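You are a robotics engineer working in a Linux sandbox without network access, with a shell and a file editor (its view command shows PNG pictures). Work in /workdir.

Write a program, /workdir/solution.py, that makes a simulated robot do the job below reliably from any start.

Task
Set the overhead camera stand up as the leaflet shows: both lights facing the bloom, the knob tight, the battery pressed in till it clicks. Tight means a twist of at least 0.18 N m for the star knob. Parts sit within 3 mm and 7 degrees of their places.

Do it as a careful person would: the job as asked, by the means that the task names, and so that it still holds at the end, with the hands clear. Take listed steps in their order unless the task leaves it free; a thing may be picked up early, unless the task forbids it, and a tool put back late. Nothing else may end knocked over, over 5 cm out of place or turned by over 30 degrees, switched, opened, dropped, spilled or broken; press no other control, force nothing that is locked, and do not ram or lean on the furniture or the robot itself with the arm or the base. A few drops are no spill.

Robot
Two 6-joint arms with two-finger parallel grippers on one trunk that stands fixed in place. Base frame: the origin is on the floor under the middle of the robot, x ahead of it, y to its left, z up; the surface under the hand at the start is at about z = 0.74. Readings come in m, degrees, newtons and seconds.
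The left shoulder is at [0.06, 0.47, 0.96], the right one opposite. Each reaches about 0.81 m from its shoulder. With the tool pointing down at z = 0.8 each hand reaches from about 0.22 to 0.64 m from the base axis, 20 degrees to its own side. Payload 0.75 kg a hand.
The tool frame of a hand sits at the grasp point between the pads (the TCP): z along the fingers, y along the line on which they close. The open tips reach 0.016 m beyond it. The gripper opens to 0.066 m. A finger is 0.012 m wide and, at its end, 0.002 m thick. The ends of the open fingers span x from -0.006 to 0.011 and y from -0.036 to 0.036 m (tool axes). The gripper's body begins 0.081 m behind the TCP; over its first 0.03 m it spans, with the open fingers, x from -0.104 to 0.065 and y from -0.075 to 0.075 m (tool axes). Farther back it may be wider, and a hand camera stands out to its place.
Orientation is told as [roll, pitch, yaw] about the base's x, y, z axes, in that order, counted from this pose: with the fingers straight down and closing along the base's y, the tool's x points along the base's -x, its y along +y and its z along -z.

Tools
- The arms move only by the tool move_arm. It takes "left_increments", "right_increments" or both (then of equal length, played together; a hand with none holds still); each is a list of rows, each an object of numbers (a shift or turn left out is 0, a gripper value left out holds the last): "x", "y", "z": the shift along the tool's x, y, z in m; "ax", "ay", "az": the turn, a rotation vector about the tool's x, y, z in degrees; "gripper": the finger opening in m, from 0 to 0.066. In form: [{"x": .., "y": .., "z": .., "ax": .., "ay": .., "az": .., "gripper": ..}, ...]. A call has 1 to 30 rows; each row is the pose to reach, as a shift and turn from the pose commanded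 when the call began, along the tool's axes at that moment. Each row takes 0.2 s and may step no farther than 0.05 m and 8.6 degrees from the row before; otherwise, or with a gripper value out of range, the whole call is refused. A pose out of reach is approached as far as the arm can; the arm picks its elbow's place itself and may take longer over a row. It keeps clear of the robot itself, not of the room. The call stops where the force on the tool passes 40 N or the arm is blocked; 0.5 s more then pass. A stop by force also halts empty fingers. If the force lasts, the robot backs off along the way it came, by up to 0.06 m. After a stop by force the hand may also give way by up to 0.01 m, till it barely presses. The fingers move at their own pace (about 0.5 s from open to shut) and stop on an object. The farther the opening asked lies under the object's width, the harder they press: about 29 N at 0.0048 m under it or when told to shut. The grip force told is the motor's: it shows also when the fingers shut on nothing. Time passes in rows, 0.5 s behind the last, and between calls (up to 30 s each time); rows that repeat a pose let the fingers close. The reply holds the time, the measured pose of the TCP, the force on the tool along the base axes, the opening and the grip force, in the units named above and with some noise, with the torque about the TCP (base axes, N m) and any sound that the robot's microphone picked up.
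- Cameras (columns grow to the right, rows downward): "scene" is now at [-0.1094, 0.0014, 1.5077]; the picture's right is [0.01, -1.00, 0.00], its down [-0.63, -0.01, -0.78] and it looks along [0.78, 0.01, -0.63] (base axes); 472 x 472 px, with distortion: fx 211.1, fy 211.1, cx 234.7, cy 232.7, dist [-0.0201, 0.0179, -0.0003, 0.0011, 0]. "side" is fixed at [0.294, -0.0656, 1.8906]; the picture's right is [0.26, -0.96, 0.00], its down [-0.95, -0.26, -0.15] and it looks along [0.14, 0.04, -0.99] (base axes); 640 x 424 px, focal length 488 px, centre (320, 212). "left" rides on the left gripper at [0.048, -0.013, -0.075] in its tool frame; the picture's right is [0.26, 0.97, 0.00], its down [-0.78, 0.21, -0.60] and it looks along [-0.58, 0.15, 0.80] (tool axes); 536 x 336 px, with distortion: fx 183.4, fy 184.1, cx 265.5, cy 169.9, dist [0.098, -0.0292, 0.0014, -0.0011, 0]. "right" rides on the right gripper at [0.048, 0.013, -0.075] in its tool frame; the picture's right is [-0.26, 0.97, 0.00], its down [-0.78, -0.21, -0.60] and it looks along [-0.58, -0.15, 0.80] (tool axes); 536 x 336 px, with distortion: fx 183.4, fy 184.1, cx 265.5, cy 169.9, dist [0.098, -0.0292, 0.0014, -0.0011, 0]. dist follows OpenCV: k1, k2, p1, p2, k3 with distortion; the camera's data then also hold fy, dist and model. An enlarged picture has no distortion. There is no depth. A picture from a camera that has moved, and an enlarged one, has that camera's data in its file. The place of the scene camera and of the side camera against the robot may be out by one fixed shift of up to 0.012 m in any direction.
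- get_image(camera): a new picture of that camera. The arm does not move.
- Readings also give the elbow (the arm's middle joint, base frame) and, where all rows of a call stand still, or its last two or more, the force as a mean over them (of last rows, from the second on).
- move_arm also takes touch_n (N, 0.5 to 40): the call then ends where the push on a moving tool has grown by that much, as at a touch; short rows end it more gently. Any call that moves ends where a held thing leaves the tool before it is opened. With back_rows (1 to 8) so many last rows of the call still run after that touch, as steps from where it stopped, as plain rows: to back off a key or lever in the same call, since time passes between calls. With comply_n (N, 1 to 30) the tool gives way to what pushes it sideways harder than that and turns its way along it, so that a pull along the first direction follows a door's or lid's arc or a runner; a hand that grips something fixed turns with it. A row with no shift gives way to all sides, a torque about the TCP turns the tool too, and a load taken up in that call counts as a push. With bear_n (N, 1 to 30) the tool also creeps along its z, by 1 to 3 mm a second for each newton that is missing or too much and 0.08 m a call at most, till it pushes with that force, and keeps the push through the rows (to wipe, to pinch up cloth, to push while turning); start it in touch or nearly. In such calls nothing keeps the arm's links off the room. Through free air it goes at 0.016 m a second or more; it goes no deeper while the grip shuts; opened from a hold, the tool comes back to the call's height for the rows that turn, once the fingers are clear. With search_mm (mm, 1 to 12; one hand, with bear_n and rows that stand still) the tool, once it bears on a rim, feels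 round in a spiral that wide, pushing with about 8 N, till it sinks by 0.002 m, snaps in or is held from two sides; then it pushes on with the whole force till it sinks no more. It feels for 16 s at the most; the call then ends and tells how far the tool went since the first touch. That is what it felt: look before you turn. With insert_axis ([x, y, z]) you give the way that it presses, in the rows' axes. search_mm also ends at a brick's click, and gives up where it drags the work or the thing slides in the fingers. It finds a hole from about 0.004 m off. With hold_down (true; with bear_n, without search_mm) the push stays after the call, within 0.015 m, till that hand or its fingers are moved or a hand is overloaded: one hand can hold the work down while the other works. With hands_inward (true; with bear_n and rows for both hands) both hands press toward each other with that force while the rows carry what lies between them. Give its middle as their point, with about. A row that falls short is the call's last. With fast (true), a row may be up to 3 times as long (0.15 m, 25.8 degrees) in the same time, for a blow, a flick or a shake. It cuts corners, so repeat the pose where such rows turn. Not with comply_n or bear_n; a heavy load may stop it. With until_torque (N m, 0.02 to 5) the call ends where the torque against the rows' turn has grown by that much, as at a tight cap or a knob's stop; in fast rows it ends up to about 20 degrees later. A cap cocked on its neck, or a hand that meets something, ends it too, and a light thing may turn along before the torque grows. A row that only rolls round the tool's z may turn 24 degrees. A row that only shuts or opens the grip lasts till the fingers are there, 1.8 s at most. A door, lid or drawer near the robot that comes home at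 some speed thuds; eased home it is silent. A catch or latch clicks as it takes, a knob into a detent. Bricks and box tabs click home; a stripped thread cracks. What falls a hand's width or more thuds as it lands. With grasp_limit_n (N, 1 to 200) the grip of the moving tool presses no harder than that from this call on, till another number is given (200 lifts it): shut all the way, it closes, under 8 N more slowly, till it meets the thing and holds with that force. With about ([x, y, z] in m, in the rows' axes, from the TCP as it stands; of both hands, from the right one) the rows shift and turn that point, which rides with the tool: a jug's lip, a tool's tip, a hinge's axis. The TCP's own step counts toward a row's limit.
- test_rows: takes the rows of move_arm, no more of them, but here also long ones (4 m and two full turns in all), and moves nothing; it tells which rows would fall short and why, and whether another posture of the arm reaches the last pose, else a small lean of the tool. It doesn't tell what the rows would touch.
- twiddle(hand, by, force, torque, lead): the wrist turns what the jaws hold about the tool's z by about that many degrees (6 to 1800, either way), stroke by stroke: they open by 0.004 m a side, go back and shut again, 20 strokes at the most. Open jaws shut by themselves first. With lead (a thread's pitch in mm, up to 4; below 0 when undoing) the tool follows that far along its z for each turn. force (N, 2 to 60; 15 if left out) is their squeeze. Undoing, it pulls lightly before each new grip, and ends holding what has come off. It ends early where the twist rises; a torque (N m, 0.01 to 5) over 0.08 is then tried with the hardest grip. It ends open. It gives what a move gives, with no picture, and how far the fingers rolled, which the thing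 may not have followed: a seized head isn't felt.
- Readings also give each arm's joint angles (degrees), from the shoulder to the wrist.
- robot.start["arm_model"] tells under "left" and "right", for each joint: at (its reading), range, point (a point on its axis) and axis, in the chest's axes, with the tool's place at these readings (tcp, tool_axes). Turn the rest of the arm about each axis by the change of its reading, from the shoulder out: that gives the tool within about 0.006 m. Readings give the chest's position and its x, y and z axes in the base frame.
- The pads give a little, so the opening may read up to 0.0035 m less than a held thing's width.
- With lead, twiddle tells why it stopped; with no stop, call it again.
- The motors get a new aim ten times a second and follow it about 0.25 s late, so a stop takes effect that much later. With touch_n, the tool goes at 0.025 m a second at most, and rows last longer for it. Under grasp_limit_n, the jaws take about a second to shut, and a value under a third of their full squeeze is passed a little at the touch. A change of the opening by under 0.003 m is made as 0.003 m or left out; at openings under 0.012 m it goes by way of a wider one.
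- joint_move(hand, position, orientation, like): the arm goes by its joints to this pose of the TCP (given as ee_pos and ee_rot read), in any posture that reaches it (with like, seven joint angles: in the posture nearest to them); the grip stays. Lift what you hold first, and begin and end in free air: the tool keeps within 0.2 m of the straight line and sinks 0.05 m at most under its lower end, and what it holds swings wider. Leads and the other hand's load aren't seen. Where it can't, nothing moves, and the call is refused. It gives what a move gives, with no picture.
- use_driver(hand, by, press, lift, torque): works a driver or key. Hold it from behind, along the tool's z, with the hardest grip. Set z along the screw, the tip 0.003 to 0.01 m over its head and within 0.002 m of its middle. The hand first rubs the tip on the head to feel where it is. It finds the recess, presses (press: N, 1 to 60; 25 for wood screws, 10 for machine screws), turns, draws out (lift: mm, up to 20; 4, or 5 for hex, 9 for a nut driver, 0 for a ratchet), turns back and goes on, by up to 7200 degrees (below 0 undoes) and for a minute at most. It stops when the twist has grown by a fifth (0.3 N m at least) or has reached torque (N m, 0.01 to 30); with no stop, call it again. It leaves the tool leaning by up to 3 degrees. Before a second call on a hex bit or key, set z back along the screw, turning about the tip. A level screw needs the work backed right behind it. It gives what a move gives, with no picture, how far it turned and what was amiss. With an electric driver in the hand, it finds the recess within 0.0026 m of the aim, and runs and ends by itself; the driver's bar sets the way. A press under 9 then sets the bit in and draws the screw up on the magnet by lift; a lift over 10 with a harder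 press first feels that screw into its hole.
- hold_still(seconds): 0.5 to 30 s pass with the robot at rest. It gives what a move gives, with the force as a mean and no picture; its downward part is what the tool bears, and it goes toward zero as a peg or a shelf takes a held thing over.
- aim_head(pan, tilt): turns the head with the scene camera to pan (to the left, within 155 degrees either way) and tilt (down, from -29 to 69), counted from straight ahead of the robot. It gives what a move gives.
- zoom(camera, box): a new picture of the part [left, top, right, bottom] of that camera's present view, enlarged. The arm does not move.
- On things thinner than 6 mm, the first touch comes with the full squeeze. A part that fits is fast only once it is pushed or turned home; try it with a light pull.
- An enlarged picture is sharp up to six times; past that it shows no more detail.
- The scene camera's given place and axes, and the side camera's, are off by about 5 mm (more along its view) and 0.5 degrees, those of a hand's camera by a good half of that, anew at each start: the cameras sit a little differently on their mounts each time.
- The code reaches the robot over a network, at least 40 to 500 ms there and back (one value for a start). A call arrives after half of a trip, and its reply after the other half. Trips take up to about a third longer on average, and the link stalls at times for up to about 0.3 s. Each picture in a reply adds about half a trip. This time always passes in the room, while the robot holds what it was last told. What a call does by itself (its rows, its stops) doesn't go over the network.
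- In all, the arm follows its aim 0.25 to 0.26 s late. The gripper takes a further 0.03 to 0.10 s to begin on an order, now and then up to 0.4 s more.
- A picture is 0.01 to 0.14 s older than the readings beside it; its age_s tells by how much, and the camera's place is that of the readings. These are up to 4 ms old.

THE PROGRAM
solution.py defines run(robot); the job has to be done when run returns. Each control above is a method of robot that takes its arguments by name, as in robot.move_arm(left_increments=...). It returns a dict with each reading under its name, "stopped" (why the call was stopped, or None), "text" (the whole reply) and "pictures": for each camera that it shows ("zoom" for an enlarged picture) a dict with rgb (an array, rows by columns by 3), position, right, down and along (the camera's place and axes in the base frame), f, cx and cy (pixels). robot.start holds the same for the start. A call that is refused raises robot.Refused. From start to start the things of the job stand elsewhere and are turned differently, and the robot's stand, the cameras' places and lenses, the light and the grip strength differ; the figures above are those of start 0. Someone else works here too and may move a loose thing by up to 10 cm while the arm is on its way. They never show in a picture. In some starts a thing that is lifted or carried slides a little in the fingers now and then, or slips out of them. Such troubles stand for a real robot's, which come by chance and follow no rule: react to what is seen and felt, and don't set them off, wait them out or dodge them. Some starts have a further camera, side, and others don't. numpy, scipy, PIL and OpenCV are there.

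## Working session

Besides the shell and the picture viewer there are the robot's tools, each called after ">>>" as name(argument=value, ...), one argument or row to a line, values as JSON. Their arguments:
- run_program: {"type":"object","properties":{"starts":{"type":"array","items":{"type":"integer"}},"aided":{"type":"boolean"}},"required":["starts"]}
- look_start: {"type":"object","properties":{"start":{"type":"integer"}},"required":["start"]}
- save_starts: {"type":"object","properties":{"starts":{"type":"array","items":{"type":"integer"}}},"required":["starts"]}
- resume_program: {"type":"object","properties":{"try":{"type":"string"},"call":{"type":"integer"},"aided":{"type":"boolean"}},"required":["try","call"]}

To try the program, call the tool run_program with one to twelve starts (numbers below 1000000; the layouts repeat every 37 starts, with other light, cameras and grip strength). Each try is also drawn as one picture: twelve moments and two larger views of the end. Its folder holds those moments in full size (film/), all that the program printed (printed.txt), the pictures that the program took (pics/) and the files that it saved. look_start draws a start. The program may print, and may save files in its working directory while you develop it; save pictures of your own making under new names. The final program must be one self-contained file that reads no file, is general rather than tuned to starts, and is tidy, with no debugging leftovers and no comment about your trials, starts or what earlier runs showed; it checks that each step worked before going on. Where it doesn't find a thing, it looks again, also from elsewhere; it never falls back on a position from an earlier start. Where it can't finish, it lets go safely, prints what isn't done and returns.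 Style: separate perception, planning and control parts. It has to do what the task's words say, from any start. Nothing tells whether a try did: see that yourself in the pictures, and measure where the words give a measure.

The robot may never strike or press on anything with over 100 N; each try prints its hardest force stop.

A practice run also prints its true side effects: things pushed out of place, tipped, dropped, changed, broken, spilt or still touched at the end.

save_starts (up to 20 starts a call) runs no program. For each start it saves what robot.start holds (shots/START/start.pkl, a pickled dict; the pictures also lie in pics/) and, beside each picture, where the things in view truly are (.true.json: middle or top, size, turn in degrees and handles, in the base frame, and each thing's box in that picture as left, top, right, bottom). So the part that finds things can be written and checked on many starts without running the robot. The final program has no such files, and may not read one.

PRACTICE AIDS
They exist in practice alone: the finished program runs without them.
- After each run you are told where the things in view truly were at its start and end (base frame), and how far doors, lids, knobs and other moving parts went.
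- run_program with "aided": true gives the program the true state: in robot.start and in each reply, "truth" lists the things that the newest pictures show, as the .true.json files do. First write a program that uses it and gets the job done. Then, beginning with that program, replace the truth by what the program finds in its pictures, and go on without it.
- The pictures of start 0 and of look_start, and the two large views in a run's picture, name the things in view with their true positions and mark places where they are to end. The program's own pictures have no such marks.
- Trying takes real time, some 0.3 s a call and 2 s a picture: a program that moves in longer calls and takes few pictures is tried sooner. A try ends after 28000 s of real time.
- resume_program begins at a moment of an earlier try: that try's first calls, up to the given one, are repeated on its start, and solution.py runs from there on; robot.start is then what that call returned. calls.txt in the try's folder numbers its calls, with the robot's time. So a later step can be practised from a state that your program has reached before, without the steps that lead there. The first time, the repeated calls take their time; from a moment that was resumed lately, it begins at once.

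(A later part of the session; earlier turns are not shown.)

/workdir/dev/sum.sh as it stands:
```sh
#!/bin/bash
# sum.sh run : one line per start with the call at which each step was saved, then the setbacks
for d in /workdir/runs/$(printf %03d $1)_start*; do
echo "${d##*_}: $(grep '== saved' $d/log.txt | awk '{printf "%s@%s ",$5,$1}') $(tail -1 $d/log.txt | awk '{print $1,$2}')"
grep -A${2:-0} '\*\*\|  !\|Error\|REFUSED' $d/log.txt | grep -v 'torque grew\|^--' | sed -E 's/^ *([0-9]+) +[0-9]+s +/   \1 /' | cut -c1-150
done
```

```bash
cd /workdir && dev/sum.sh 29; cat dev/lg.sh; cat dev/trial.py
```

```text
start1: base@239 s0@288  793 691s
   530 ** Setback: the bloom or its place does not show.
   600 ** Setback: the bloom or its place does not show.
   670 ** Setback: the bloom or its place does not show.
   769 ** Setback: the bloom or its place does not show.
   793 ** left: ['bloom', 'light', 'light', 'column', 'boom', 'knob', 'counterweight', 'camera', 'battery', 'microphone']
start2: base@202 s0@252 s1@404 s2@454 s3@525 s4@588 s5@634 s6@789 s7@828 s8@883 s9@931 s10@982  1004 919s
   319 ** Setback: the bloom is not in its place.
   341 ** inspect bloom False
   928 ! heard: snap
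   993 ** inspect plinth True
   1004 ** left: []
start22: base@120 s0@170 s1@448 s2@501 s3@593 s4@648 s5@753 s6@1060 s7@1133 s8@1226  1291 1380s
   220 ** Setback: the left hand cannot reach its goal.
   303 ** Setback: the bloom is not in its place.
   325 ** inspect bloom False
   374 ** Setback: the bloom is not in its place.
   397 ** inspect bloom False
   1144 ** Setback: the camera is not where it was.
   1233 ** blockers of battery []
   1233 ** Setback: there is no way to grip the battery.
   1252 ** blockers of battery []
   1252 ** Setback: there is no way to grip the battery.
   1271 ** blockers of battery []
   1271 ** Setback: there is no way to grip the battery.
   1290 ** blockers of battery []
   1290 ** Setback: there is no way to grip the battery.
   1291 ** left: ['battery', 'microphone']
start5: base@132 s0@183 s1@501 s2@616 s3@685 s4@740 s5@885 s6@1077 s7@1137 s8@1182 s9@1309 s10@1366  1390 1351s
   317 ** Setback: the bloom is not in its place.
   343 ** inspect bloom False
   414 ** Setback: the bloom is not in its place.
   442 ** inspect bloom False
   1306 ! heard: snap
   1379 ** inspect plinth True
   1390 ** left: []
#!/bin/bash
# lg.sh run/start from to [pattern to drop]
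f=/workdir/runs/$(printf %03d ${1%/*})_start${1#*/}/log.txt
awk -v a=${2:-0} -v b=${3:-99999} '{ if ($1 ~ /^[0-9]+$/) n=$1; if (n>=a && n<=b) print }' $f | grep -vE "${4:-refit (watch|measure_joint) [-0-9.]+ \||saved|calibrated|   (left|right|scene) }" | sed -E 's/^ *([0-9]+) +[0-9]+s +/\1 /; s/  +/ /g; s/\[ /[/g; s/ \]/]/g; s/\. /.0 /g' | cut -c1-${W:-200}
"""dev wrapper: runs the src with logging hooks"""
import glob,sys,time,pickle,traceback,os,functools as _ft
sys.path.insert(0,'/workdir/dev')
for _f in sorted(glob.glob('/workdir/src/[a-z]_*.py')): exec(compile(open(_f).read(),_f,'exec'))
from mont import mont,label
from kin import short
LONG=dict(base='base',plinth='plinth',bloom='bloom',light='light',col='column',boom='boom',knob='knob',cw='counterweight',cam='camera',bat='battery',mic='microphone',B1='parts board',B2='gear board')
np.set_printoptions(precision=1,suppress=True,linewidth=220)
K6=np.array([1e3]*3+[57.3]*3)
class G: n=0; t=0; log=None; truth={}; t0=time.time(); pic=0; job=None; last=None
def L(*a):
    if G.log is None: G.log=open('log.txt','w')
    print(f'{G.n:4d} {time.time()-G.t0:4.0f}s',*a,file=G.log,flush=True)
class Rec:
    def __init__(s,robot): s.r=robot; s.start=robot.start; s.Refused=robot.Refused; s.calls=open('moves.txt','w')
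    def __getattr__(s,name):
        f=getattr(s.r,name)
        def call(**k):
            try: r=f(**k)
            except s.Refused as e: L('REFUSED',name,str(e)[:200]); raise
            G.n+=1
            for t in r.get('truth',[]):
                n=LONG.get(short.get(t['name']))
                if n: G.truth[n]=[u for u in G.truth.get(n,[]) if n=='light' and u[1]==G.n]+[(t,G.n)]
            if 'left_ee_pos' in r:
                G.last=r; h=k.get('hand') or ('left' if 'left_increments' in k else 'right')
                extra=[l for l in r['text'].split('\n') if l and not l.startswith(('stops so far','t:','left_','right_','chest','head',"left joints","right joints"))]
                if extra: L('  !',' '.join(extra)[:230])
                print(G.n,r['t'],name,h,len(k.get(h+'_increments',[])),{a:b for a,b in k.items() if a not in('left_increments','right_increments','position','orientation','like','hand')},r[h+'_ee_pos'],r[h+'_force'],r[h+'_torque'],r[h+'_finger_gap'],r[h+'_grip_force'],file=s.calls,flush=True)
            return r
        return call
def tr(thing):
    c=G.truth.get(thing.name)
    if not c or thing.pose is None: return ''
    t,n=min(c,key=lambda u:norm(thing.middle-u[0]['centre']))
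    return f'[err {(thing.middle-t["centre"])*1e3} tilt {np.arccos(np.clip(thing.pose[2,2],-1,1))/DEG:.0f}/{t["tilt"]}{" old" if G.n-n>6 else ""}]'
def draw(view,items,others=()):
    im=(255*(view.rgb/255.)**0.7).astype('u1')
    for k,(shape,pose) in enumerate(items):
        m=EdgeMatch(view,shape,pose,list(others)+items[:k]+items[k+1:],3)
        for u,v in m.pixels: cv2.circle(im,(int(round(u*16)),int(round(v*16))),11,((0,255,0),(255,0,255),(0,255,255))[k],-1,cv2.LINE_AA,4)
    return im
def save(tag,ims):
    os.makedirs('v',exist_ok=True); ims=[cv2.resize(i,(i.shape[1]*336//i.shape[0],336)) for i in ims]
    cv2.imwrite(f'v/{G.n:04d}_{tag}.jpg',label(np.hstack(ims),f'{G.n} {tag}')[...,::-1],[1,88])
def hook(owner,name,before=None,after=None):
    f=owner[name] if isinstance(owner,dict) else getattr(owner,name)
    @_ft.wraps(f)
    def g(*a,**k):
        c=before(*a,**k) if before else None; t=time.time(); r=f(*a,**k); G.dt=time.time()-t
        if after: after(r,c,*a,**k)
        return r
    if isinstance(owner,dict): owner[name]=g
    else: setattr(owner,name,g)
def _fe(r,c,views,guesses,others=(),*a,**k): G.fits=(views,r,others)
hook(globals(),'fit_edges',None,_fe)
hook(Evidence,'merit',None,lambda r,c,s,fit:G.__dict__.get('ms',[]).append((r,G.fits)))
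def _r0(*a,**k): G.ms=[]
def _refit(r,c,s,views,guesses,*a,**k):
    m,G.fits=G.ms[0]; b=max(G.ms,key=lambda e:e[0]); n=len(G.ms)
    if b[0]>m+0.15: m,G.fits=b
    if list(guesses)[0].shape.ragged: m,G.fits=G.ms[-1]; n-=1
    G.ms=[]; r=f'{m:.2f}'+('' if r else ' FAIL')+(' REGAIN' if n>1 else '')
    _,fits,others=G.fits; th=list(guesses)
    L('   refit',sys._getframe(2).f_code.co_name,r,*[f'| {t.name} s{f.support:.2f} n{f.count} d{offset(frame(g.pose[:3,:3],apply(g.pose,t.shape.middle)),frame(f.pose[:3,:3],apply(f.pose,t.shape.middle)))*K6}' for t,f,g in zip(th,fits,guesses.values())],tr(th[0]))
    save(th[0].name.replace(' ',''),[draw(v,[(f.shape,f.pose) for f in fits],others) for v in views[:3]])
hook(Eyes,'refit',_r0,_refit)
def _fp(r,c,views,thing,bench,near=None,*a,**k):
    if near is None: G.searched=getattr(G,'searched',[])+[f'{thing.name[:4]}{r[1]:.1f}']; return
    if r[0] is None: L('   find',thing.name,'NONE'); save('none',[v.rgb for v in views]); return
    T=Thing(thing.name,r[0].pose); L('   find',thing.name,f'{r[1]:.2f} s{r[0].support:.2f} moved {(T.middle-near)*1e3} {G.dt:.1f}s',tr(T)); save('find_'+thing.name,[draw(v,[(T.shape,T.pose)]) for v in views[:3]])
hook(globals(),'find_part',None,_fp)
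def _fps(r,c,view,bench,parts):
    L('survey',f'front {bench.front:.3f} wall {bench.wall:.2f}',f'base {bench["base"].pose[:2,3]*1e3} {heading(bench["base"].pose)/DEG:.0f}',[p.name for p in parts if p.pose is None],*getattr(G,'searched',[]),f'{G.dt:.0f}s'); G.searched=[]
    im=(255*(view.rgb/255.)**0.7).astype('u1')
    for t in bench.things():
        for u,v in EdgeMatch(view,t.shape,t.pose,(),3).pixels: cv2.circle(im,(int(u),int(v)),1,(0,255,0),-1)
    os.makedirs('v',exist_ok=True); cv2.imwrite(f'v/{G.n:04d}_survey.jpg',im[...,::-1])
hook(globals(),'find_parts',None,_fps)
def _ss(r,c,s,cal,camera,slab):
    v,f,o=G.fits; f=f[0]; e=cal._error(cal.values,*cal.sightings[-1]) if len(cal.sightings)>c else None; cal._hand_out(); G.cal=cal
    G.cl=getattr(G,'cl',[])+[f'{camera[0]}{slab.name[0]}{f.support*10:.0f}'+('-' if e is None else f'/{(e**2).mean():.1f}')]
    if e is None or (e**2).mean()>6: save('cal',[draw(v[0],[(f.shape,f.pose)],o)])
hook(Eyes,'sight_slab',lambda s,cal,*a:len(cal.sightings),_ss)
def _cal(r,c,s):
    cal=G.cal; L('calibrated',r,' '.join(G.cl),'| final',' '.join(f'{(cal._error(cal.values,*x)**2).mean():.1f}' for x in cal.sightings)); G.cl=[]; cal._hand_out()
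    for h in HANDS: L('   ',h,cal.values[cal.FIELDS[h]]/np.r_[[DEG]*6,[MM]*3,[DEG]*3,[MM]*3,[DEG]*2])
    L('    scene',cal.scene_error*K6,*[tr(t) for t in s.bench.slabs.values()])
hook(Worker,'calibrate',None,_cal)
def _plan(r,c,s):
    if r is None: L(' plan',s.part.name,'NONE',len(s.openings),f'{G.dt:.1f}s'); return
    g=r.grip.tool; tl=lambda P:f'{np.arccos(min(1,-(P@g)[2,2]))/DEG:.0f}'
    L(' plan',s.part.name,'held' if s.holder else '',r.arm.hand,f'cost {r.cost:.1f} last {r.last} w{r.grip.width*1e3:.0f} tip {apply(g,FINGERTIP)*1e3} tilts {tl(r.start)}>{tl(r.end)} open {r.opening*1e3:.0f},{r.end_opening*1e3:.0f} to {r.end[:3,3]*1e3} st {len(s.stations)} chk {len(s.openings)} {G.dt:.1f}s')
hook(Transfer,'plan',None,_plan)
hook(Room,'route',None,lambda r,c,s,arm,goal:G.dt>1.5 and L('   route',r is not None and len(r),f'{G.dt:.1f}s'))
hook(Room,'lookout',None,lambda r,c,*a,**k:(G.dt>1.5 or r is None) and L('   lookout',r is not None,f'{G.dt:.1f}s'))
hook(Worker,'take_hold',None,lambda r,c,s,arm,th,g,o:L('  hold',th.name,f'gap {arm.gap*1e3:.1f}/{g.width*1e3:.0f}',offset(th.pose@g.tool,arm.pose)*K6))
hook(Worker,'drag_base',lambda s,arm,g,goal:L(' drag',arm.hand,f'w{g.width*1e3:.0f} tilt {np.arccos(-g.tool[2,2])/DEG:.0f}',offset(s.bench['base'].pose,goal)*K6),None)
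def _mj(r,c,s,step,p,*a,**k):
    arm=next((a for a in s.arms.values() if a.load is p),None); T=p.kind.like(step.target,p.pose); f=np.array(p.kind.foot,float)
    L('  joint',p.name,(apply(p.pose,f)-apply(T,f))@step.target[:3,:3]*1e3,offset(T,p.pose)[3:]/DEG,f'entry {p.kind.entry*1e3:.0f} gap {arm.gap*1e3 if arm else 0:.1f}',tr(p))
hook(Eyes,'measure_joint',None,_mj)
_print=print
def print(*a,**k):
    if 'file' in k: _print(*a,**k)
    else: L('**',*a)
hook(globals(),'plan_slide',None,lambda r,c,room,fixed,*a:L(' slide',len(r),r[-1][:2,3]*1e3,f'{heading(r[-1])/DEG:.0f} awk {awkwardness(r[[0,-1]],room)} {G.dt:.0f}s'))
hook(Job,'do',lambda s,step:L('== step',step.name),None)
def _fr(r,c,s,thing,views): L('   rock',thing.name,offset(c,thing.pose)*K6,f'{G.dt:.1f}s')
hook(Eyes,'follow_rocking',lambda s,thing,views:thing.pose,_fr)
def _fs(r,c,views,pose,covers):
    a=angle(r[:3,2],pose[:3,2])/DEG
    if a>1: L('   stalk turned',f'{a:.0f}')
hook(globals(),'find_stalk',None,_fs)
hook(Job,'blockers',None,lambda r,c,s,part,*a:(r[0] or not r[1]) and L('** blockers of',part.name,[b.name for b in r[0]]))
hook(Worker,'inspect',None,lambda r,c,s,step:L('** inspect',step.name,r))
def dump(w,name):
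    r=w.eyes.robot; w.eyes.robot=None
    for a in w.arms.values(): a.robot=None
    pickle.dump((G.n,{h:{k:v for k,v in a.__dict__.items()} for h,a in w.arms.items()},w.bench,w.eyes.lenses,w.eyes.scene_error),open(name+'.pkl','wb')); w.eyes.robot=r
    for a in w.arms.values(): a.robot=r
    L('== saved',name)
def restore(robot,path):
    G.n,arms,bench,lenses,err=pickle.load(open(path,'rb')); w=Worker.__new__(Worker); w.arms={}
    for h,d in arms.items(): a=w.arms[h]=Arm.__new__(Arm); a.clicks=0; a.__dict__.update(d); a.robot=robot
    w.bench=bench; w.room=Room(bench,w.arms); w.eyes=Eyes.__new__(Eyes); w.eyes.__dict__.update(robot=robot,arms=w.arms,bench=bench,lenses=lenses,scene_error=err)
    return w
```

```bash
cd /workdir; dev/lg.sh 29/1 288 600 'saved'
```

```text
288 refit measure_joint 0.93 | plinth s0.94 n362 d[-1.1 -0.4 -0.9 -0.2 -0.4 0.] | base s0.86 n581 d[0.3 0.2 -0.3 0.0 -0.0 -0.1] [err [1.2 -2.8 2.4] tilt 0/0]
288 joint plinth [-0.6 -0.1 0.5] [0.0 -0.3 0.] entry 6 gap 0.0 [err [1.2 -2.8 2.4] tilt 0/0]
288 == step bloom
298 find boom 0.99 s0.94 moved [-6.8 -4.0 -3.] 1.3s [err [3.6 -3.1 -1.5] tilt 8/8]
298 find bloom 1.59 s0.72 moved [-8.4 -4.0 1.] 1.3s [err [2.2 -3.4 0.9] tilt 0/0]
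298 plan bloom left cost 3.2 last True w44 tip [0.0 1.6 30.2] tilts 15>15 open 58,58 to [395.2 -39.9 759.4] st 2 chk 2 0.1s
300 refit watch 1.49 | bloom s0.92 n73 d[0.2 -0.1 2.4 0.3 -0.2 -0.] [err [2.4 -3.5 3.3] tilt 1/0]
302 refit watch 1.43 | bloom s0.92 n73 d[-0.2 -0.3 0.9 0.1 -0.2 -0.] [err [2.2 -3.9 4.2] tilt 1/0]
304 hold bloom gap 44.2/44 [-2.1 -0.4 -2.3 -0.1 0.3 -0.]
307 stalk turned 7
307 refit measure_load 1.24 | bloom s0.88 n139 d[1.3 -0.2 2.1 -1.8 -0.3 -0.1] [err [1.6 -3.8 3.3] tilt 1/1]
307 plan bloom held left cost 3.2 last True w44 tip [0.1 2.8 28.1] tilts 15>16 open 0,58 to [395.2 -39.9 759.4] st 2 chk 2 0.0s
315 stalk turned 6
315 refit measure_joint 0.93 | bloom s0.83 n258 d[-0.9 -1.3 -3.4 -6.0 -0.5 0.1] | plinth s0.97 n274 d[0.3 0.4 -1.1 0.3 -0.1 0.] [err [1.1 -4.0 1.9] tilt 6/1]
315 joint bloom [-2.4 -3.2 35.2] [-6.1 -0.4 -0.] entry 13 gap 44.2 [err [1.1 -4.0 1.9] tilt 6/1]
322 refit measure_joint 0.93 | bloom s0.75 n204 d[0.3 0.0 0.4 0.9 0.4 0.1] | plinth s0.97 n223 d[-0.2 -0.4 -0.0 -0.1 -0.0 -0.] [err [1.6 -3.2 2.2] tilt 1/6]
322 joint bloom [-3.1 2.8 17.4] [1.3 0.8 0.] entry 13 gap 44.2 [err [1.6 -3.2 2.2] tilt 1/6]
342 stalk turned 3
342 refit measure_joint 0.87 | bloom s0.74 n132 d[-1.2 -0.4 2.1 -1.7 5.3 0.3] | plinth s0.96 n121 d[-0.4 -0.5 -0.4 0.4 -0.3 0.] [err [1.9 -4.0 2.6] tilt 5/7]
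342 joint bloom [-1.5 -0.5 15.3] [-2.1 5.1 0.] entry 13 gap 44.2 [err [1.9 -4.0 2.6] tilt 5/7]
349 refit measure_joint 0.89 | bloom s0.72 n198 d[-0.5 0.4 -0.7 1.4 0.5 0.] | plinth s0.91 n260 d[-0.4 -0.4 -0.0 -0.3 0.3 -0.] [err [1.3 -3.9 0.7] tilt 2/7]
349 joint bloom [-1.9 -0.5 18.4] [1.9 0.2 0.] entry 13 gap 43.8 [err [1.3 -3.9 0.7] tilt 2/7]
383 stalk turned 5
383 refit measure_joint 0.89 | bloom s0.78 n136 d[-2.2 0.1 1.6 1.5 12.0 0.5] | plinth s0.84 n131 d[-0.3 -0.2 -0.4 0.3 -0.3 0.] [err [1.5 -4.4 2.7] tilt 11/15]
383 joint bloom [-7.0 -0.7 15.2] [0.9 11.9 0.1] entry 13 gap 43.8 [err [1.5 -4.4 2.7] tilt 11/15]
390 refit measure_joint 0.81 | bloom s0.74 n203 d[-2.1 0.5 -0.8 1.8 5.3 0.3] | plinth s0.94 n192 d[-0.3 0.1 0.4 -0.2 0.3 -0.] [err [0.9 -3.9 0.7] tilt 5/6]
390 joint bloom [-6.8 -0.1 17.4] [1.9 5.2 0.] entry 13 gap 43.8 [err [0.9 -3.9 0.7] tilt 5/6]
399 stalk turned 11
399 refit measure_joint 0.86 | bloom s0.70 n119 d[1.7 1.5 0.1 9.7 -5.8 0.2] | plinth s0.90 n97 d[0.0 -0.3 0.1 -0.2 -0.0 -0.] [err [0.6 -1.5 1.8] tilt 12/6]
399 joint bloom [0.4 6.7 4.7] [9.8 -5.6 0.1] entry 13 gap 43.8 [err [0.6 -1.5 1.8] tilt 12/6]
406 refit measure_joint 0.95 | bloom s0.76 n193 d[-0.4 -0.2 -0.7 -0.8 -0.8 0.1] | plinth s0.94 n214 d[-0.3 0.5 -0.1 0.1 0.1 0.] [err [-1.0 -2.1 -0.6] tilt 2/8]
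406 joint bloom [-2.7 -1.0 16.9] [-0.9 -0.8 -0.] entry 13 gap 43.8 [err [-1.0 -2.1 -0.6] tilt 2/8]
429 refit measure_joint 0.93 | bloom s0.72 n127 d[-0.2 -0.0 -0.1 -0.2 2.4 -0.2] | plinth s0.91 n114 d[0.2 -0.2 -0.0 0.4 -0.3 0.] [err [0.1 -1.9 -0.] tilt 2/7]
429 joint bloom [-3.2 -0.5 12.6] [-0.9 2.6 0.] entry 13 gap 43.8 [err [0.1 -1.9 -0.] tilt 2/7]
436 refit measure_joint 0.91 | bloom s0.73 n189 d[-0.4 0.0 0.6 -0.4 -0.5 0.] | plinth s0.96 n208 d[0.4 0.1 -0.1 -0.3 0.3 -0.] [err [-0.0 -1.1 -1.4] tilt 1/8]
436 joint bloom [-1.2 -1.6 22.3] [-0.7 -0.9 -0.] entry 13 gap 43.8 [err [-0.0 -1.1 -1.4] tilt 1/8]
468 stalk turned 3
468 refit measure_joint 0.97 | bloom s0.75 n130 d[0.5 -0.6 -0.3 -2.9 1.5 -0.] | plinth s0.95 n107 d[0.2 -0.1 0.1 0.3 -0.3 0.] [err [0.1 -2.8 0.2] tilt 3/7]
468 joint bloom [-2.1 -2.4 12.8] [-3.6 1.5 -0.] entry 13 gap 43.8 [err [0.1 -2.8 0.2] tilt 3/7]
475 refit measure_joint 0.96 | bloom s0.77 n193 d[-0.7 -0.1 -0.5 -0.6 -0.3 0.1] | plinth s0.96 n205 d[-0.6 0.5 -0.0 -0.3 0.3 -0.] [err [-0.8 -1.9 -0.1] tilt 1/4]
475 joint bloom [-2.6 -1.9 19.5] [-0.4 -0.7 -0.] entry 13 gap 43.8 [err [-0.8 -1.9 -0.1] tilt 1/4]
489 stalk turned 3
489 refit measure_joint 0.96 | bloom s0.77 n129 d[0.3 -0.3 1.1 -1.8 1.0 -0.1] | plinth s0.94 n106 d[0.3 0.0 -0.2 0.4 -0.3 0.] [err [0.6 -3.5 0.6] tilt 1/3]
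489 joint bloom [-0.9 -1.8 13.3] [-2.0 0.7 -0.] entry 13 gap 43.8 [err [0.6 -3.5 0.6] tilt 1/3]
496 refit measure_joint 0.98 | bloom s0.79 n188 d[-0.0 -0.1 -0.3 -0.3 -1.8 0.] | plinth s0.95 n197 d[-0.3 0.2 0.1 -0.3 0.3 -0.] [err [0.5 -2.2 0.2] tilt 2/2]
496 joint bloom [-4.4 -0.5 16.] [-0.3 -1.1 -0.] entry 13 gap 43.8 [err [0.5 -2.2 0.2] tilt 2/2]
522 stalk turned 14
522 refit measure_joint 0.87 | bloom s0.69 n111 d[1.1 -2.3 1.0 -13.7 -3.0 -0.2] | plinth s0.97 n85 d[-0.2 0.1 0.0 -0.1 0.0 -0.] [err [0.2 -5.5 2.] tilt 14/3]
522 joint bloom [2.1 -6.7 9.3] [-13.6 -3.3 -0.1] entry 13 gap 43.8 [err [0.2 -5.5 2.] tilt 14/3]
529 stalk turned 4
529 refit measure_joint 0.82 FAIL | bloom s0.69 n188 d[0.5 0.5 1.4 4.6 -0.7 -0.1] | plinth s0.28 n192 d[0.2 0.9 0.4 0.4 0.1 0.] [err [1.0 -4.4 1.8] tilt 1/13]
529 joint bloom [-2.3 0.4 18.4] [0.0 0.1 0.] entry 13 gap 43.8 [err [1.0 -4.4 1.8] tilt 1/13]
530 ** Setback: the bloom or its place does not show.
542 plan bloom held left cost 3.4 last True w44 tip [-1.3 5.9 30.2] tilts 32>20 open 0,58 to [588.4 240.0 741.] st 209 chk 2 0.3s
546 refit measure_load 0.94 | bloom s0.91 n86 d[-2.5 0.7 1.7 -0.5 -1.3 -0.2] [err [0.3 -1.2 3.5] tilt 53/50]
568 survey front 0.302 wall -0.64 base [398.9 0.8] -7 [] knob1.1 colu0.6 2s
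568 == step bloom
575 find bloom 1.20 s0.80 moved [3.2 -6.1 1.1] 0.6s [err [1.2 -3.1 0.8] tilt 54/53]
575 plan bloom left cost 3.4 last True w44 tip [0.0 3.7 31.2] tilts 17>37 open 58,58 to [392.0 -39.1 756.] st 2 chk 2 0.0s
577 refit watch 1.48 | bloom s0.92 n73 d[-1.5 -0.1 1.8 0.3 1.1 0.2] [err [-0.4 -3.2 2.6] tilt 53/53]
579 refit watch 1.51 | bloom s0.92 n73 d[-0.5 -0.0 0.6 0.1 0.3 0.1] [err [-0.8 -3.2 3.3] tilt 53/53]
581 hold bloom gap 42.9/44 [2.3 -1.1 -0.1 -0.2 -0.4 0.2]
584 refit measure_load 1.05 | bloom s0.94 n88 d[-1.5 0.4 -0.3 -0.2 -0.7 0.] [err [-0.5 -3.1 3.3] tilt 54/53]
584 plan bloom held left cost 3.3 last True w43 tip [-0.2 2.5 30.2] tilts 16>38 open 0,57 to [392.0 -39.1 756.] st 2 chk 2 0.0s
591 stalk turned 11
591 refit measure_joint 0.79 | bloom s0.79 n301 d[-0.1 -2.4 -3.7 -6.9 -3.2 -0.2] | plinth s0.46 n402 d[3.0 2.2 2.7 -1.1 1.0 -0.] [err [1.5 -4.9 1.4] tilt 8/1]
591 joint bloom [-2.0 -9.6 32.3] [-6.2 -4.5 0.1] entry 13 gap 42.9 [err [1.5 -4.9 1.4] tilt 8/1]
599 stalk turned 11
599 refit measure_joint 0.85 FAIL | bloom s0.73 n316 d[-1.2 1.3 -0.9 8.6 6.6 -0.2] | plinth s0.44 n449 d[-1.2 1.2 0.7 -0.9 0.1 0.] [err [0.7 -4.7 1.7] tilt 1/7]
599 joint bloom [0.3 1.8 17.6] [0.1 -0.3 0.] entry 13 gap 42.9 [err [0.7 -4.7 1.7] tilt 1/7]
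600 ** Setback: the bloom or its place does not show.
```

```bash
cd /workdir && cat src/c_kit.py
```

```text
# ======================================================================================================================
# The kit: each part's shape, where it can be gripped, and where the leaflet puts it (dimensions in mm)
# ======================================================================================================================

@dataclass
class Pinch:
    """A place for the fingertips: its middle, the line on which they close, the width there, and how far past it they go."""
    point: tuple
    axis: np.ndarray
    width: float
    cost: float = 0.0
    depths: tuple = (6, 1.5)


@dataclass(eq=False)
class Kind:
    """What is known of a sort of part. Its z runs up from its foot as it sits in the finished stand."""
    shape: Shape
    folds: int = 1              # turns about z that leave it the same; 0 for a round part
    rests: tuple = ()           # which of its directions point up as it lies steadily
    pinches: tuple = ()         # one of each set that looks alike
    foot: tuple = (0, 0, 0)     # the point at which it first meets the stand
    entry: float = 0.0          # how far above its place it is then
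    squeeze: float = 200        # newtons
    push: float = 5             # newtons that ease it in
    reversible: bool = False    # either end may be up
    screwed: bool = False
    clicks: bool = False

    def twins(self, steps=12):
        """The changes of pose that make no difference."""
        count = self.folds or steps
        turns = [frame(rz(2 * np.pi * i / count)) for i in range(count)]
        flip = frame(rx(np.pi), self.shape.high[2] * EZ)
        return np.array(turns + [flip @ turn for turn in turns if self.reversible])

    def lies(self):
        """All directions that may point up, steadily or not, leaving out those that look alike."""
        lies, twins = [], self.twins()[:, :3, :3]
        for up in (*self.rests, EZ, -EZ, EY, -EY, EX, -EX):
            if all((twins @ up @ other).max() < 0.95 for other in lies):
                lies.append(up)
        return lies

    def like(self, pose, other):
        """The twin of the pose that is turned most like the other pose."""
        twins = pose @ self.twins(1)
        if not self.folds:
            twins = np.array([twin @ frame(rz(heading(inv(twin) @ other))) for twin in twins])
        return twins[np.einsum('nij,ij->n', twins[:, :3, :3], other[:3, :3]).argmax()]

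    def levelled(self, pose):
        """The same pose, but for a round part with its x level."""
        return pose if self.folds else pose @ frame(rz(np.arctan2(-pose[2, 0], pose[2, 1])))

    def gap(self, pose, other):
        """How far apart the part's middles are at two poses, and how far it is turned between them."""
        pose = self.like(pose, other)
        return norm(apply(pose, self.shape.middle) - apply(other, self.shape.middle)), norm(offset(pose, other)[3:])

    def same(self, pose, other, shift, turn):
        return bool(np.all(np.less(self.gap(pose, other), (shift, turn))))


def with_sockets(shape):
    shape.spacing = 2 * MM
    shape.box((35, 35), (10, 45), 'dark', (0, 65), foot=False).rectangle((21, 21), 45, (0, 65))
    for x in (-96, 96):
        shape.box((23, 31), (10, 26), 'dark', (x, -40), foot=False).rectangle((5, 13), 26, (x, -40))
    return shape.cylinder(6, (10, 16), 'steel', (0, -40), rims=(1,))


def base_kind():
    shape = with_sockets(Shape(4).box((250, 190), (0, 10), 'plate', foot=False))
    pinches = [Pinch((0, 65, 29), axis, 35, depths=(8,)) for axis in (EX, EY)]
    pinches += [Pinch((x, -40, 20), axis, width, 2, (4,)) for x in (-96, 96) for axis, width in ((EX, 23), (EY, 31))]
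    return Kind(shape.finish(900), pinches=pinches)


def parts_board_kind():
    shape = Shape(5).box((240, 280), (0, 18), 'board', foot=False)
    shape.spacing = 2.5 * MM
    shape.box((31, 31), (18, 48), 'board', (40, 80), foot=False)
    for place in ((75, -25), (-5, -20)):
        shape.cylinder(5, (18, 26), 'board', place, rims=(1,))
    return Kind(shape.finish(900))


def gear_board_kind():
    shape = Shape(5).box((230, 260), (0, 18), 'board', foot=False)
    shape.spacing = 2.5 * MM
    shape.box((39, 25), (18, 26), 'board', (25, 0), foot=False).circle(26, 18, (-55, -65)).circle(8, 18, (70, -75))
    return Kind(shape.rectangle((5, 13), 18, (-60, 70)).rectangle((5, 13), 18, (60, 70)).finish(900))


def plinth_kind():
    shape = Shape(2.5).cylinder(56, (0, 20), 'white').circle(5, 20).circle(7, 0)
    pinches = [Pinch((0, 0, 11), EX, 56), Pinch((14, 0, 10), EZ, 20, 0.5)]
    return Kind(shape.finish(), 0, (EZ, -EZ, EY), pinches, entry=6 * MM)


def bloom_kind():
    shape = Shape(0.8).turned([(1, 0), (2.8, 0.1), (4, 1.5), (4, 13)], 'stalk', rims=()).turned([(10, 13), (15, 18)], 'stalk', rims=())
    shape.spacing, shape.ragged = 2 * MM, {'stalk': 0, 'petal': 1.5 * MM}
    shape.turned([(16, 18), (32, 22), (41, 29), (46.5, 40), (26, 47)], 'petal', rims=())
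    rests = (-EZ, unit(np.array([0, 1, 0.8])))
    return Kind(shape.finish(), 0, rests, [Pinch((0, 0, 36), EX, 44)], entry=13 * MM, squeeze=13, push=1.5)


def light_kind():
    shape = Shape(1.5).box((4, 12), (0, 14), 'steel').box((14, 20), (14, 18), 'dark')
    shape.cylinder(8, (18, 54), 'steel', rims=()).soft_box((16, 46), (54, 94), 3, 'dark')
    shape.loop([(8, -20.3, 56.8), (8, 20.3, 56.8), (8, 20.3, 91.2), (8, -20.3, 91.2)])
    shape.patch((7.9, -20.3, 56.8), (8, 20.3, 91.2), 'led')
    pinches = [Pinch((0, 0, z), axis, width, cost) for z, cost in ((66, 0), (80, 0.2)) for axis, width in ((EX, 16), (EY, 46))]
    return Kind(shape.finish(), 1, (EX, -EX, -EZ), pinches + [Pinch((0, 0, 34), axis, 8, 0.8) for axis in (EX, EY)], entry=14 * MM)


def column_kind():
    shape = Shape(3).box((20, 20), (0, 150), 'mirror')
    shape.spacing = 1.5 * MM
    shape.box((12, 12), (150, 161), 'steel', foot=False).cylinder(6, (161, 175), 'steel', rims=(1,))
    pinches = [Pinch((0, 0, z), EX, 20, cost, (6,)) for z, cost in ((60, 0), (80, 0.4), (115, 1.5))]
    return Kind(shape.finish(), 4, (EX,), pinches, entry=35 * MM)


def boom_kind():
    shape = Shape(3).box((48, 205), (0, 12), 'blue')
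    shape.spacing = 2 * MM
    for y in (-98.3, -56.7):
        shape.box((48, 4), (12, 18), 'blue', (0, y), foot=False)
    for z in (0, 12):
        shape.circle(25, z, (0, -77.5)).rectangle((13, 13), z, (0, 27.5))
    shape.circle(7, 12, (0, -24.5)).cylinder(7, (12, 28), 'steel', (0, 83.5), rims=(1,))
    pinches = [Pinch((0, y, 7), EX, 48, abs(y - 18) / 25, (5, 2)) for y in (18, 5, -12, 38)]
    return Kind(shape.finish(700), 1, (EZ,), pinches, (0, 27.5 * MM, 0), entry=11 * MM)


def knob_kind():
    shape = Shape(1.5).cylinder(24, (0, 12), 'red', rims=(0,)).lobed(6, 0.8, ((15.65, 13), (15.65, 24), (14.05, 27)), 'red')
    pinches = [Pinch((0, 0, 19), EY, 30.5, depths=(4, 0)), Pinch((0, 0, 19), EX, 32.5, 0.6, (4, 0)), Pinch((0, 0, 6), EX, 24, 0.5)]
    return Kind(shape.finish(), 6, (EZ, -EZ, EY), pinches, entry=13 * MM, screwed=True)


def weight_kind():
    shape = Shape(2).cylinder(36.5, (0, 20), 'brass').circle(8, 0).circle(8, 20)
    pinches = [Pinch((0, 0, 10), EX, 36.5, depths=(5, 1.5)), Pinch((0, 10, 10), EZ, 20, 0.5)]
    return Kind(shape.finish(), 0, (EZ,), pinches, entry=16 * MM, reversible=True)


def camera_kind():
    shape = Shape(2).box((52, 36), (14, 46), 'white').cylinder(24, (0, 14), 'dark').rectangle((29, 15), 46)
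    for y in (-18, 18):
        shape.loop([(-20.2, y, 18), (20.2, y, 18), (20.2, y, 42), (-20.2, y, 42)])
        shape.patch((-20.2, y - 0.1, 18), (20.2, y + 0.1, 42), 'dark')
    shape.patch((-14.5, -7.5, 45.9), (14.5, 7.5, 46), 'hollow')
    pinches = [Pinch((0, 0, z), axis, width, cost) for z, cost in ((30, 0), (37, 0.2)) for axis, width in ((EX, 52), (EY, 36))]
    return Kind(shape.finish(), 2, (EZ, -EZ, EX, EY), pinches, entry=14 * MM)


def battery_kind():
    shape = Shape(1.5).box((28, 14), (0, 25), 'teal').box((28, 14), (25, 31), 'dark', foot=False)
    pinches = [Pinch((0, 0, z), axis, width, cost) for z, cost in ((25, 0), (18, 0)) for axis, width in ((EX, 28), (EY, 14))]
    return Kind(shape.finish(), 2, (EZ, -EZ, EX, EY), pinches, entry=16 * MM, clicks=True)


def microphone_kind():
    shape = Shape(1.5).turned([(4, 0), (6, 2), (6, 10)], 'steel', rims=(0,)).cylinder(14, (10, 32), 'dark', rims=(0,))
    shape.turned([(18, 32), (21, 34), (21, 53), (17, 57), (8, 60)], 'dark')
    return Kind(shape.finish(), 0, (EY,), [Pinch((0, 0, 21), EX, 14, 0.2), Pinch((0, 0, 42), EX, 21)], entry=10 * MM)


KINDS = {'base': base_kind(), 'parts board': parts_board_kind(), 'gear board': gear_board_kind(),
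         'plinth': plinth_kind(), 'bloom': bloom_kind(), 'light': light_kind(), 'column': column_kind(),
         'boom': boom_kind(), 'knob': knob_kind(), 'counterweight': weight_kind(), 'camera': camera_kind(),
         'battery': battery_kind(), 'microphone': microphone_kind()}
SLABS = ('base', 'parts board', 'gear board')
BOARDS, BOARD_HEIGHT = SLABS[1:], 18 * MM
SOCKETS = with_sockets(Shape()).finish(200)

# The leaflet's steps in order: the part, what it goes on, and its place there. The lights' faces are on their +x.
LEAFLET = (('plinth', 'base', at(0, -40, 10)),
           ('bloom', 'plinth', at(0, 0, 7)),
           ('light', 'base', at(96, -40, 12, turn=np.pi)),
           ('light', 'base', at(-96, -40, 12)),
           ('column', 'base', at(0, 65, 10)),
           ('boom', 'column', at(0, -27.5, 150)),
           ('knob', 'column', at(0, 0, 162)),
           ('counterweight', 'boom', at(0, 83.5, 12)),
           ('camera', 'boom', at(0, -77.5, -2)),
           ('battery', 'camera', at(0, 0, 30)),
           ('microphone', 'boom', at(0, -24.5, 2)))

# The holders on the boards, in which parts may stand.
HOLDERS = {'plinth': [('parts board', at(75, -100, 18))],
           'bloom': [('parts board', at(-10, -100, 5))],
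           'column': [('parts board', at(40, 80, 18))],
           'counterweight': [('parts board', at(75, -25, 18))],
           'knob': [('parts board', at(-5, -20, 18))],
           'light': [('gear board', at(x, 70, 4, turn=turn)) for x in (-60, 60) for turn in (0, np.pi)],
           'camera': [('gear board', at(-55, -65, 4, turn=turn)) for turn in np.arange(12) * np.pi / 12],
           'battery': [('gear board', at(25, 0, 18))],
           'microphone': [('gear board', at(70, -75, 8))]}


@dataclass(eq=False)
class Thing:
    name: str
    pose: np.ndarray = None     # None while it is not known where it is
    parent: 'Thing' = None      # what it sits on, once it is fitted
    examined: bool = False      # whether its pose comes from a close look
    mirages: tuple = ()         # places where it seemed to be but was not

    @property
    def kind(self):
        return KINDS[self.name]

    @property
    def shape(self):
        return self.kind.shape

    @property
    def middle(self):
        return apply(self.pose, self.shape.middle)


@dataclass(eq=False)
class Step:
    """One of the leaflet's steps."""
    name: str
    parent: Thing
    place: np.ndarray
    part: Thing = None          # the part that has been fitted
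    done: bool = False

    @property
    def kind(self):
        return KINDS[self.name]

    @property
    def target(self):
        return self.parent.pose @ self.place

    @property
    def mouth(self):
        """Where the part's foot goes in."""
        return apply(self.target, self.kind.foot + self.kind.entry * EZ)

    def miss(self, pose):
        """Where the foot of the part at this pose is from its place, along the axes of that."""
        foot = np.array(self.kind.foot, float)
        return (apply(pose, foot) - apply(self.kind.like(self.target, pose), foot)) @ self.target[:3, :3]

    def entered(self, pose):
        """Whether the foot of the part at this pose has passed the mouth."""
        miss = self.miss(pose)
        depth = self.kind.entry - miss[2]
        return depth > 2.5 * MM and norm(miss[:2]) < 2 * MM + 0.5 * depth

    def seats(self, pose):
        """Whether the part at this pose is in its place; a screwed one only has to sit on its thread."""
        miss, screwed = self.miss(pose), self.kind.screwed
        turn = angle(pose[:3, 2], self.target[:3, 2]) if screwed else self.kind.gap(pose, self.target)[1]
        return norm(miss[:2]) < 5 * MM and miss[2] < (11 if screwed else 3) * MM and turn < 9 * DEG

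    def assign(self, part):
        """Notes that a part is on, or with None, that it is off again."""
        if self.part:
            self.part.parent, self.part.examined, self.done = None, False, False
        self.part = part
        if part:
            part.parent = self.parent
```

```bash
cd /workdir && cat dev/show.py | head -30; python3 dev/show.py 29/1:322,342,383,399,429,529
```

```text
import sys,glob,cv2,numpy as np
sys.path.insert(0,'/workdir/dev')
from PIL import Image
ims=[]
for a in sys.argv[1:]:
    run,ns=a.split(':')
    for n in ns.split(','):
        for f in sorted(glob.glob(f'/workdir/runs/{run.split("/")[0].zfill(3)}_start{run.split("/")[1]}/v/{int(n):04d}_*')):
            im=cv2.imread(f)[...,::-1]
            if im.shape[1]>1610: im=cv2.resize(im,(1608,im.shape[0]*1608//im.shape[1]),interpolation=cv2.INTER_AREA)
            ims.append(im)
rows=[]; 
for im in ims:
    if rows and rows[-1].shape[0]==im.shape[0] and rows[-1].shape[1]+im.shape[1]<=1610: rows[-1]=np.hstack([rows[-1],im])
    else: rows.append(im)
W=max(r.shape[1] for r in rows)
Image.fromarray(np.vstack([np.pad(r,((0,2),(0,W-r.shape[1]),(0,0))) for r in rows])).save('/tmp/a.png')
```

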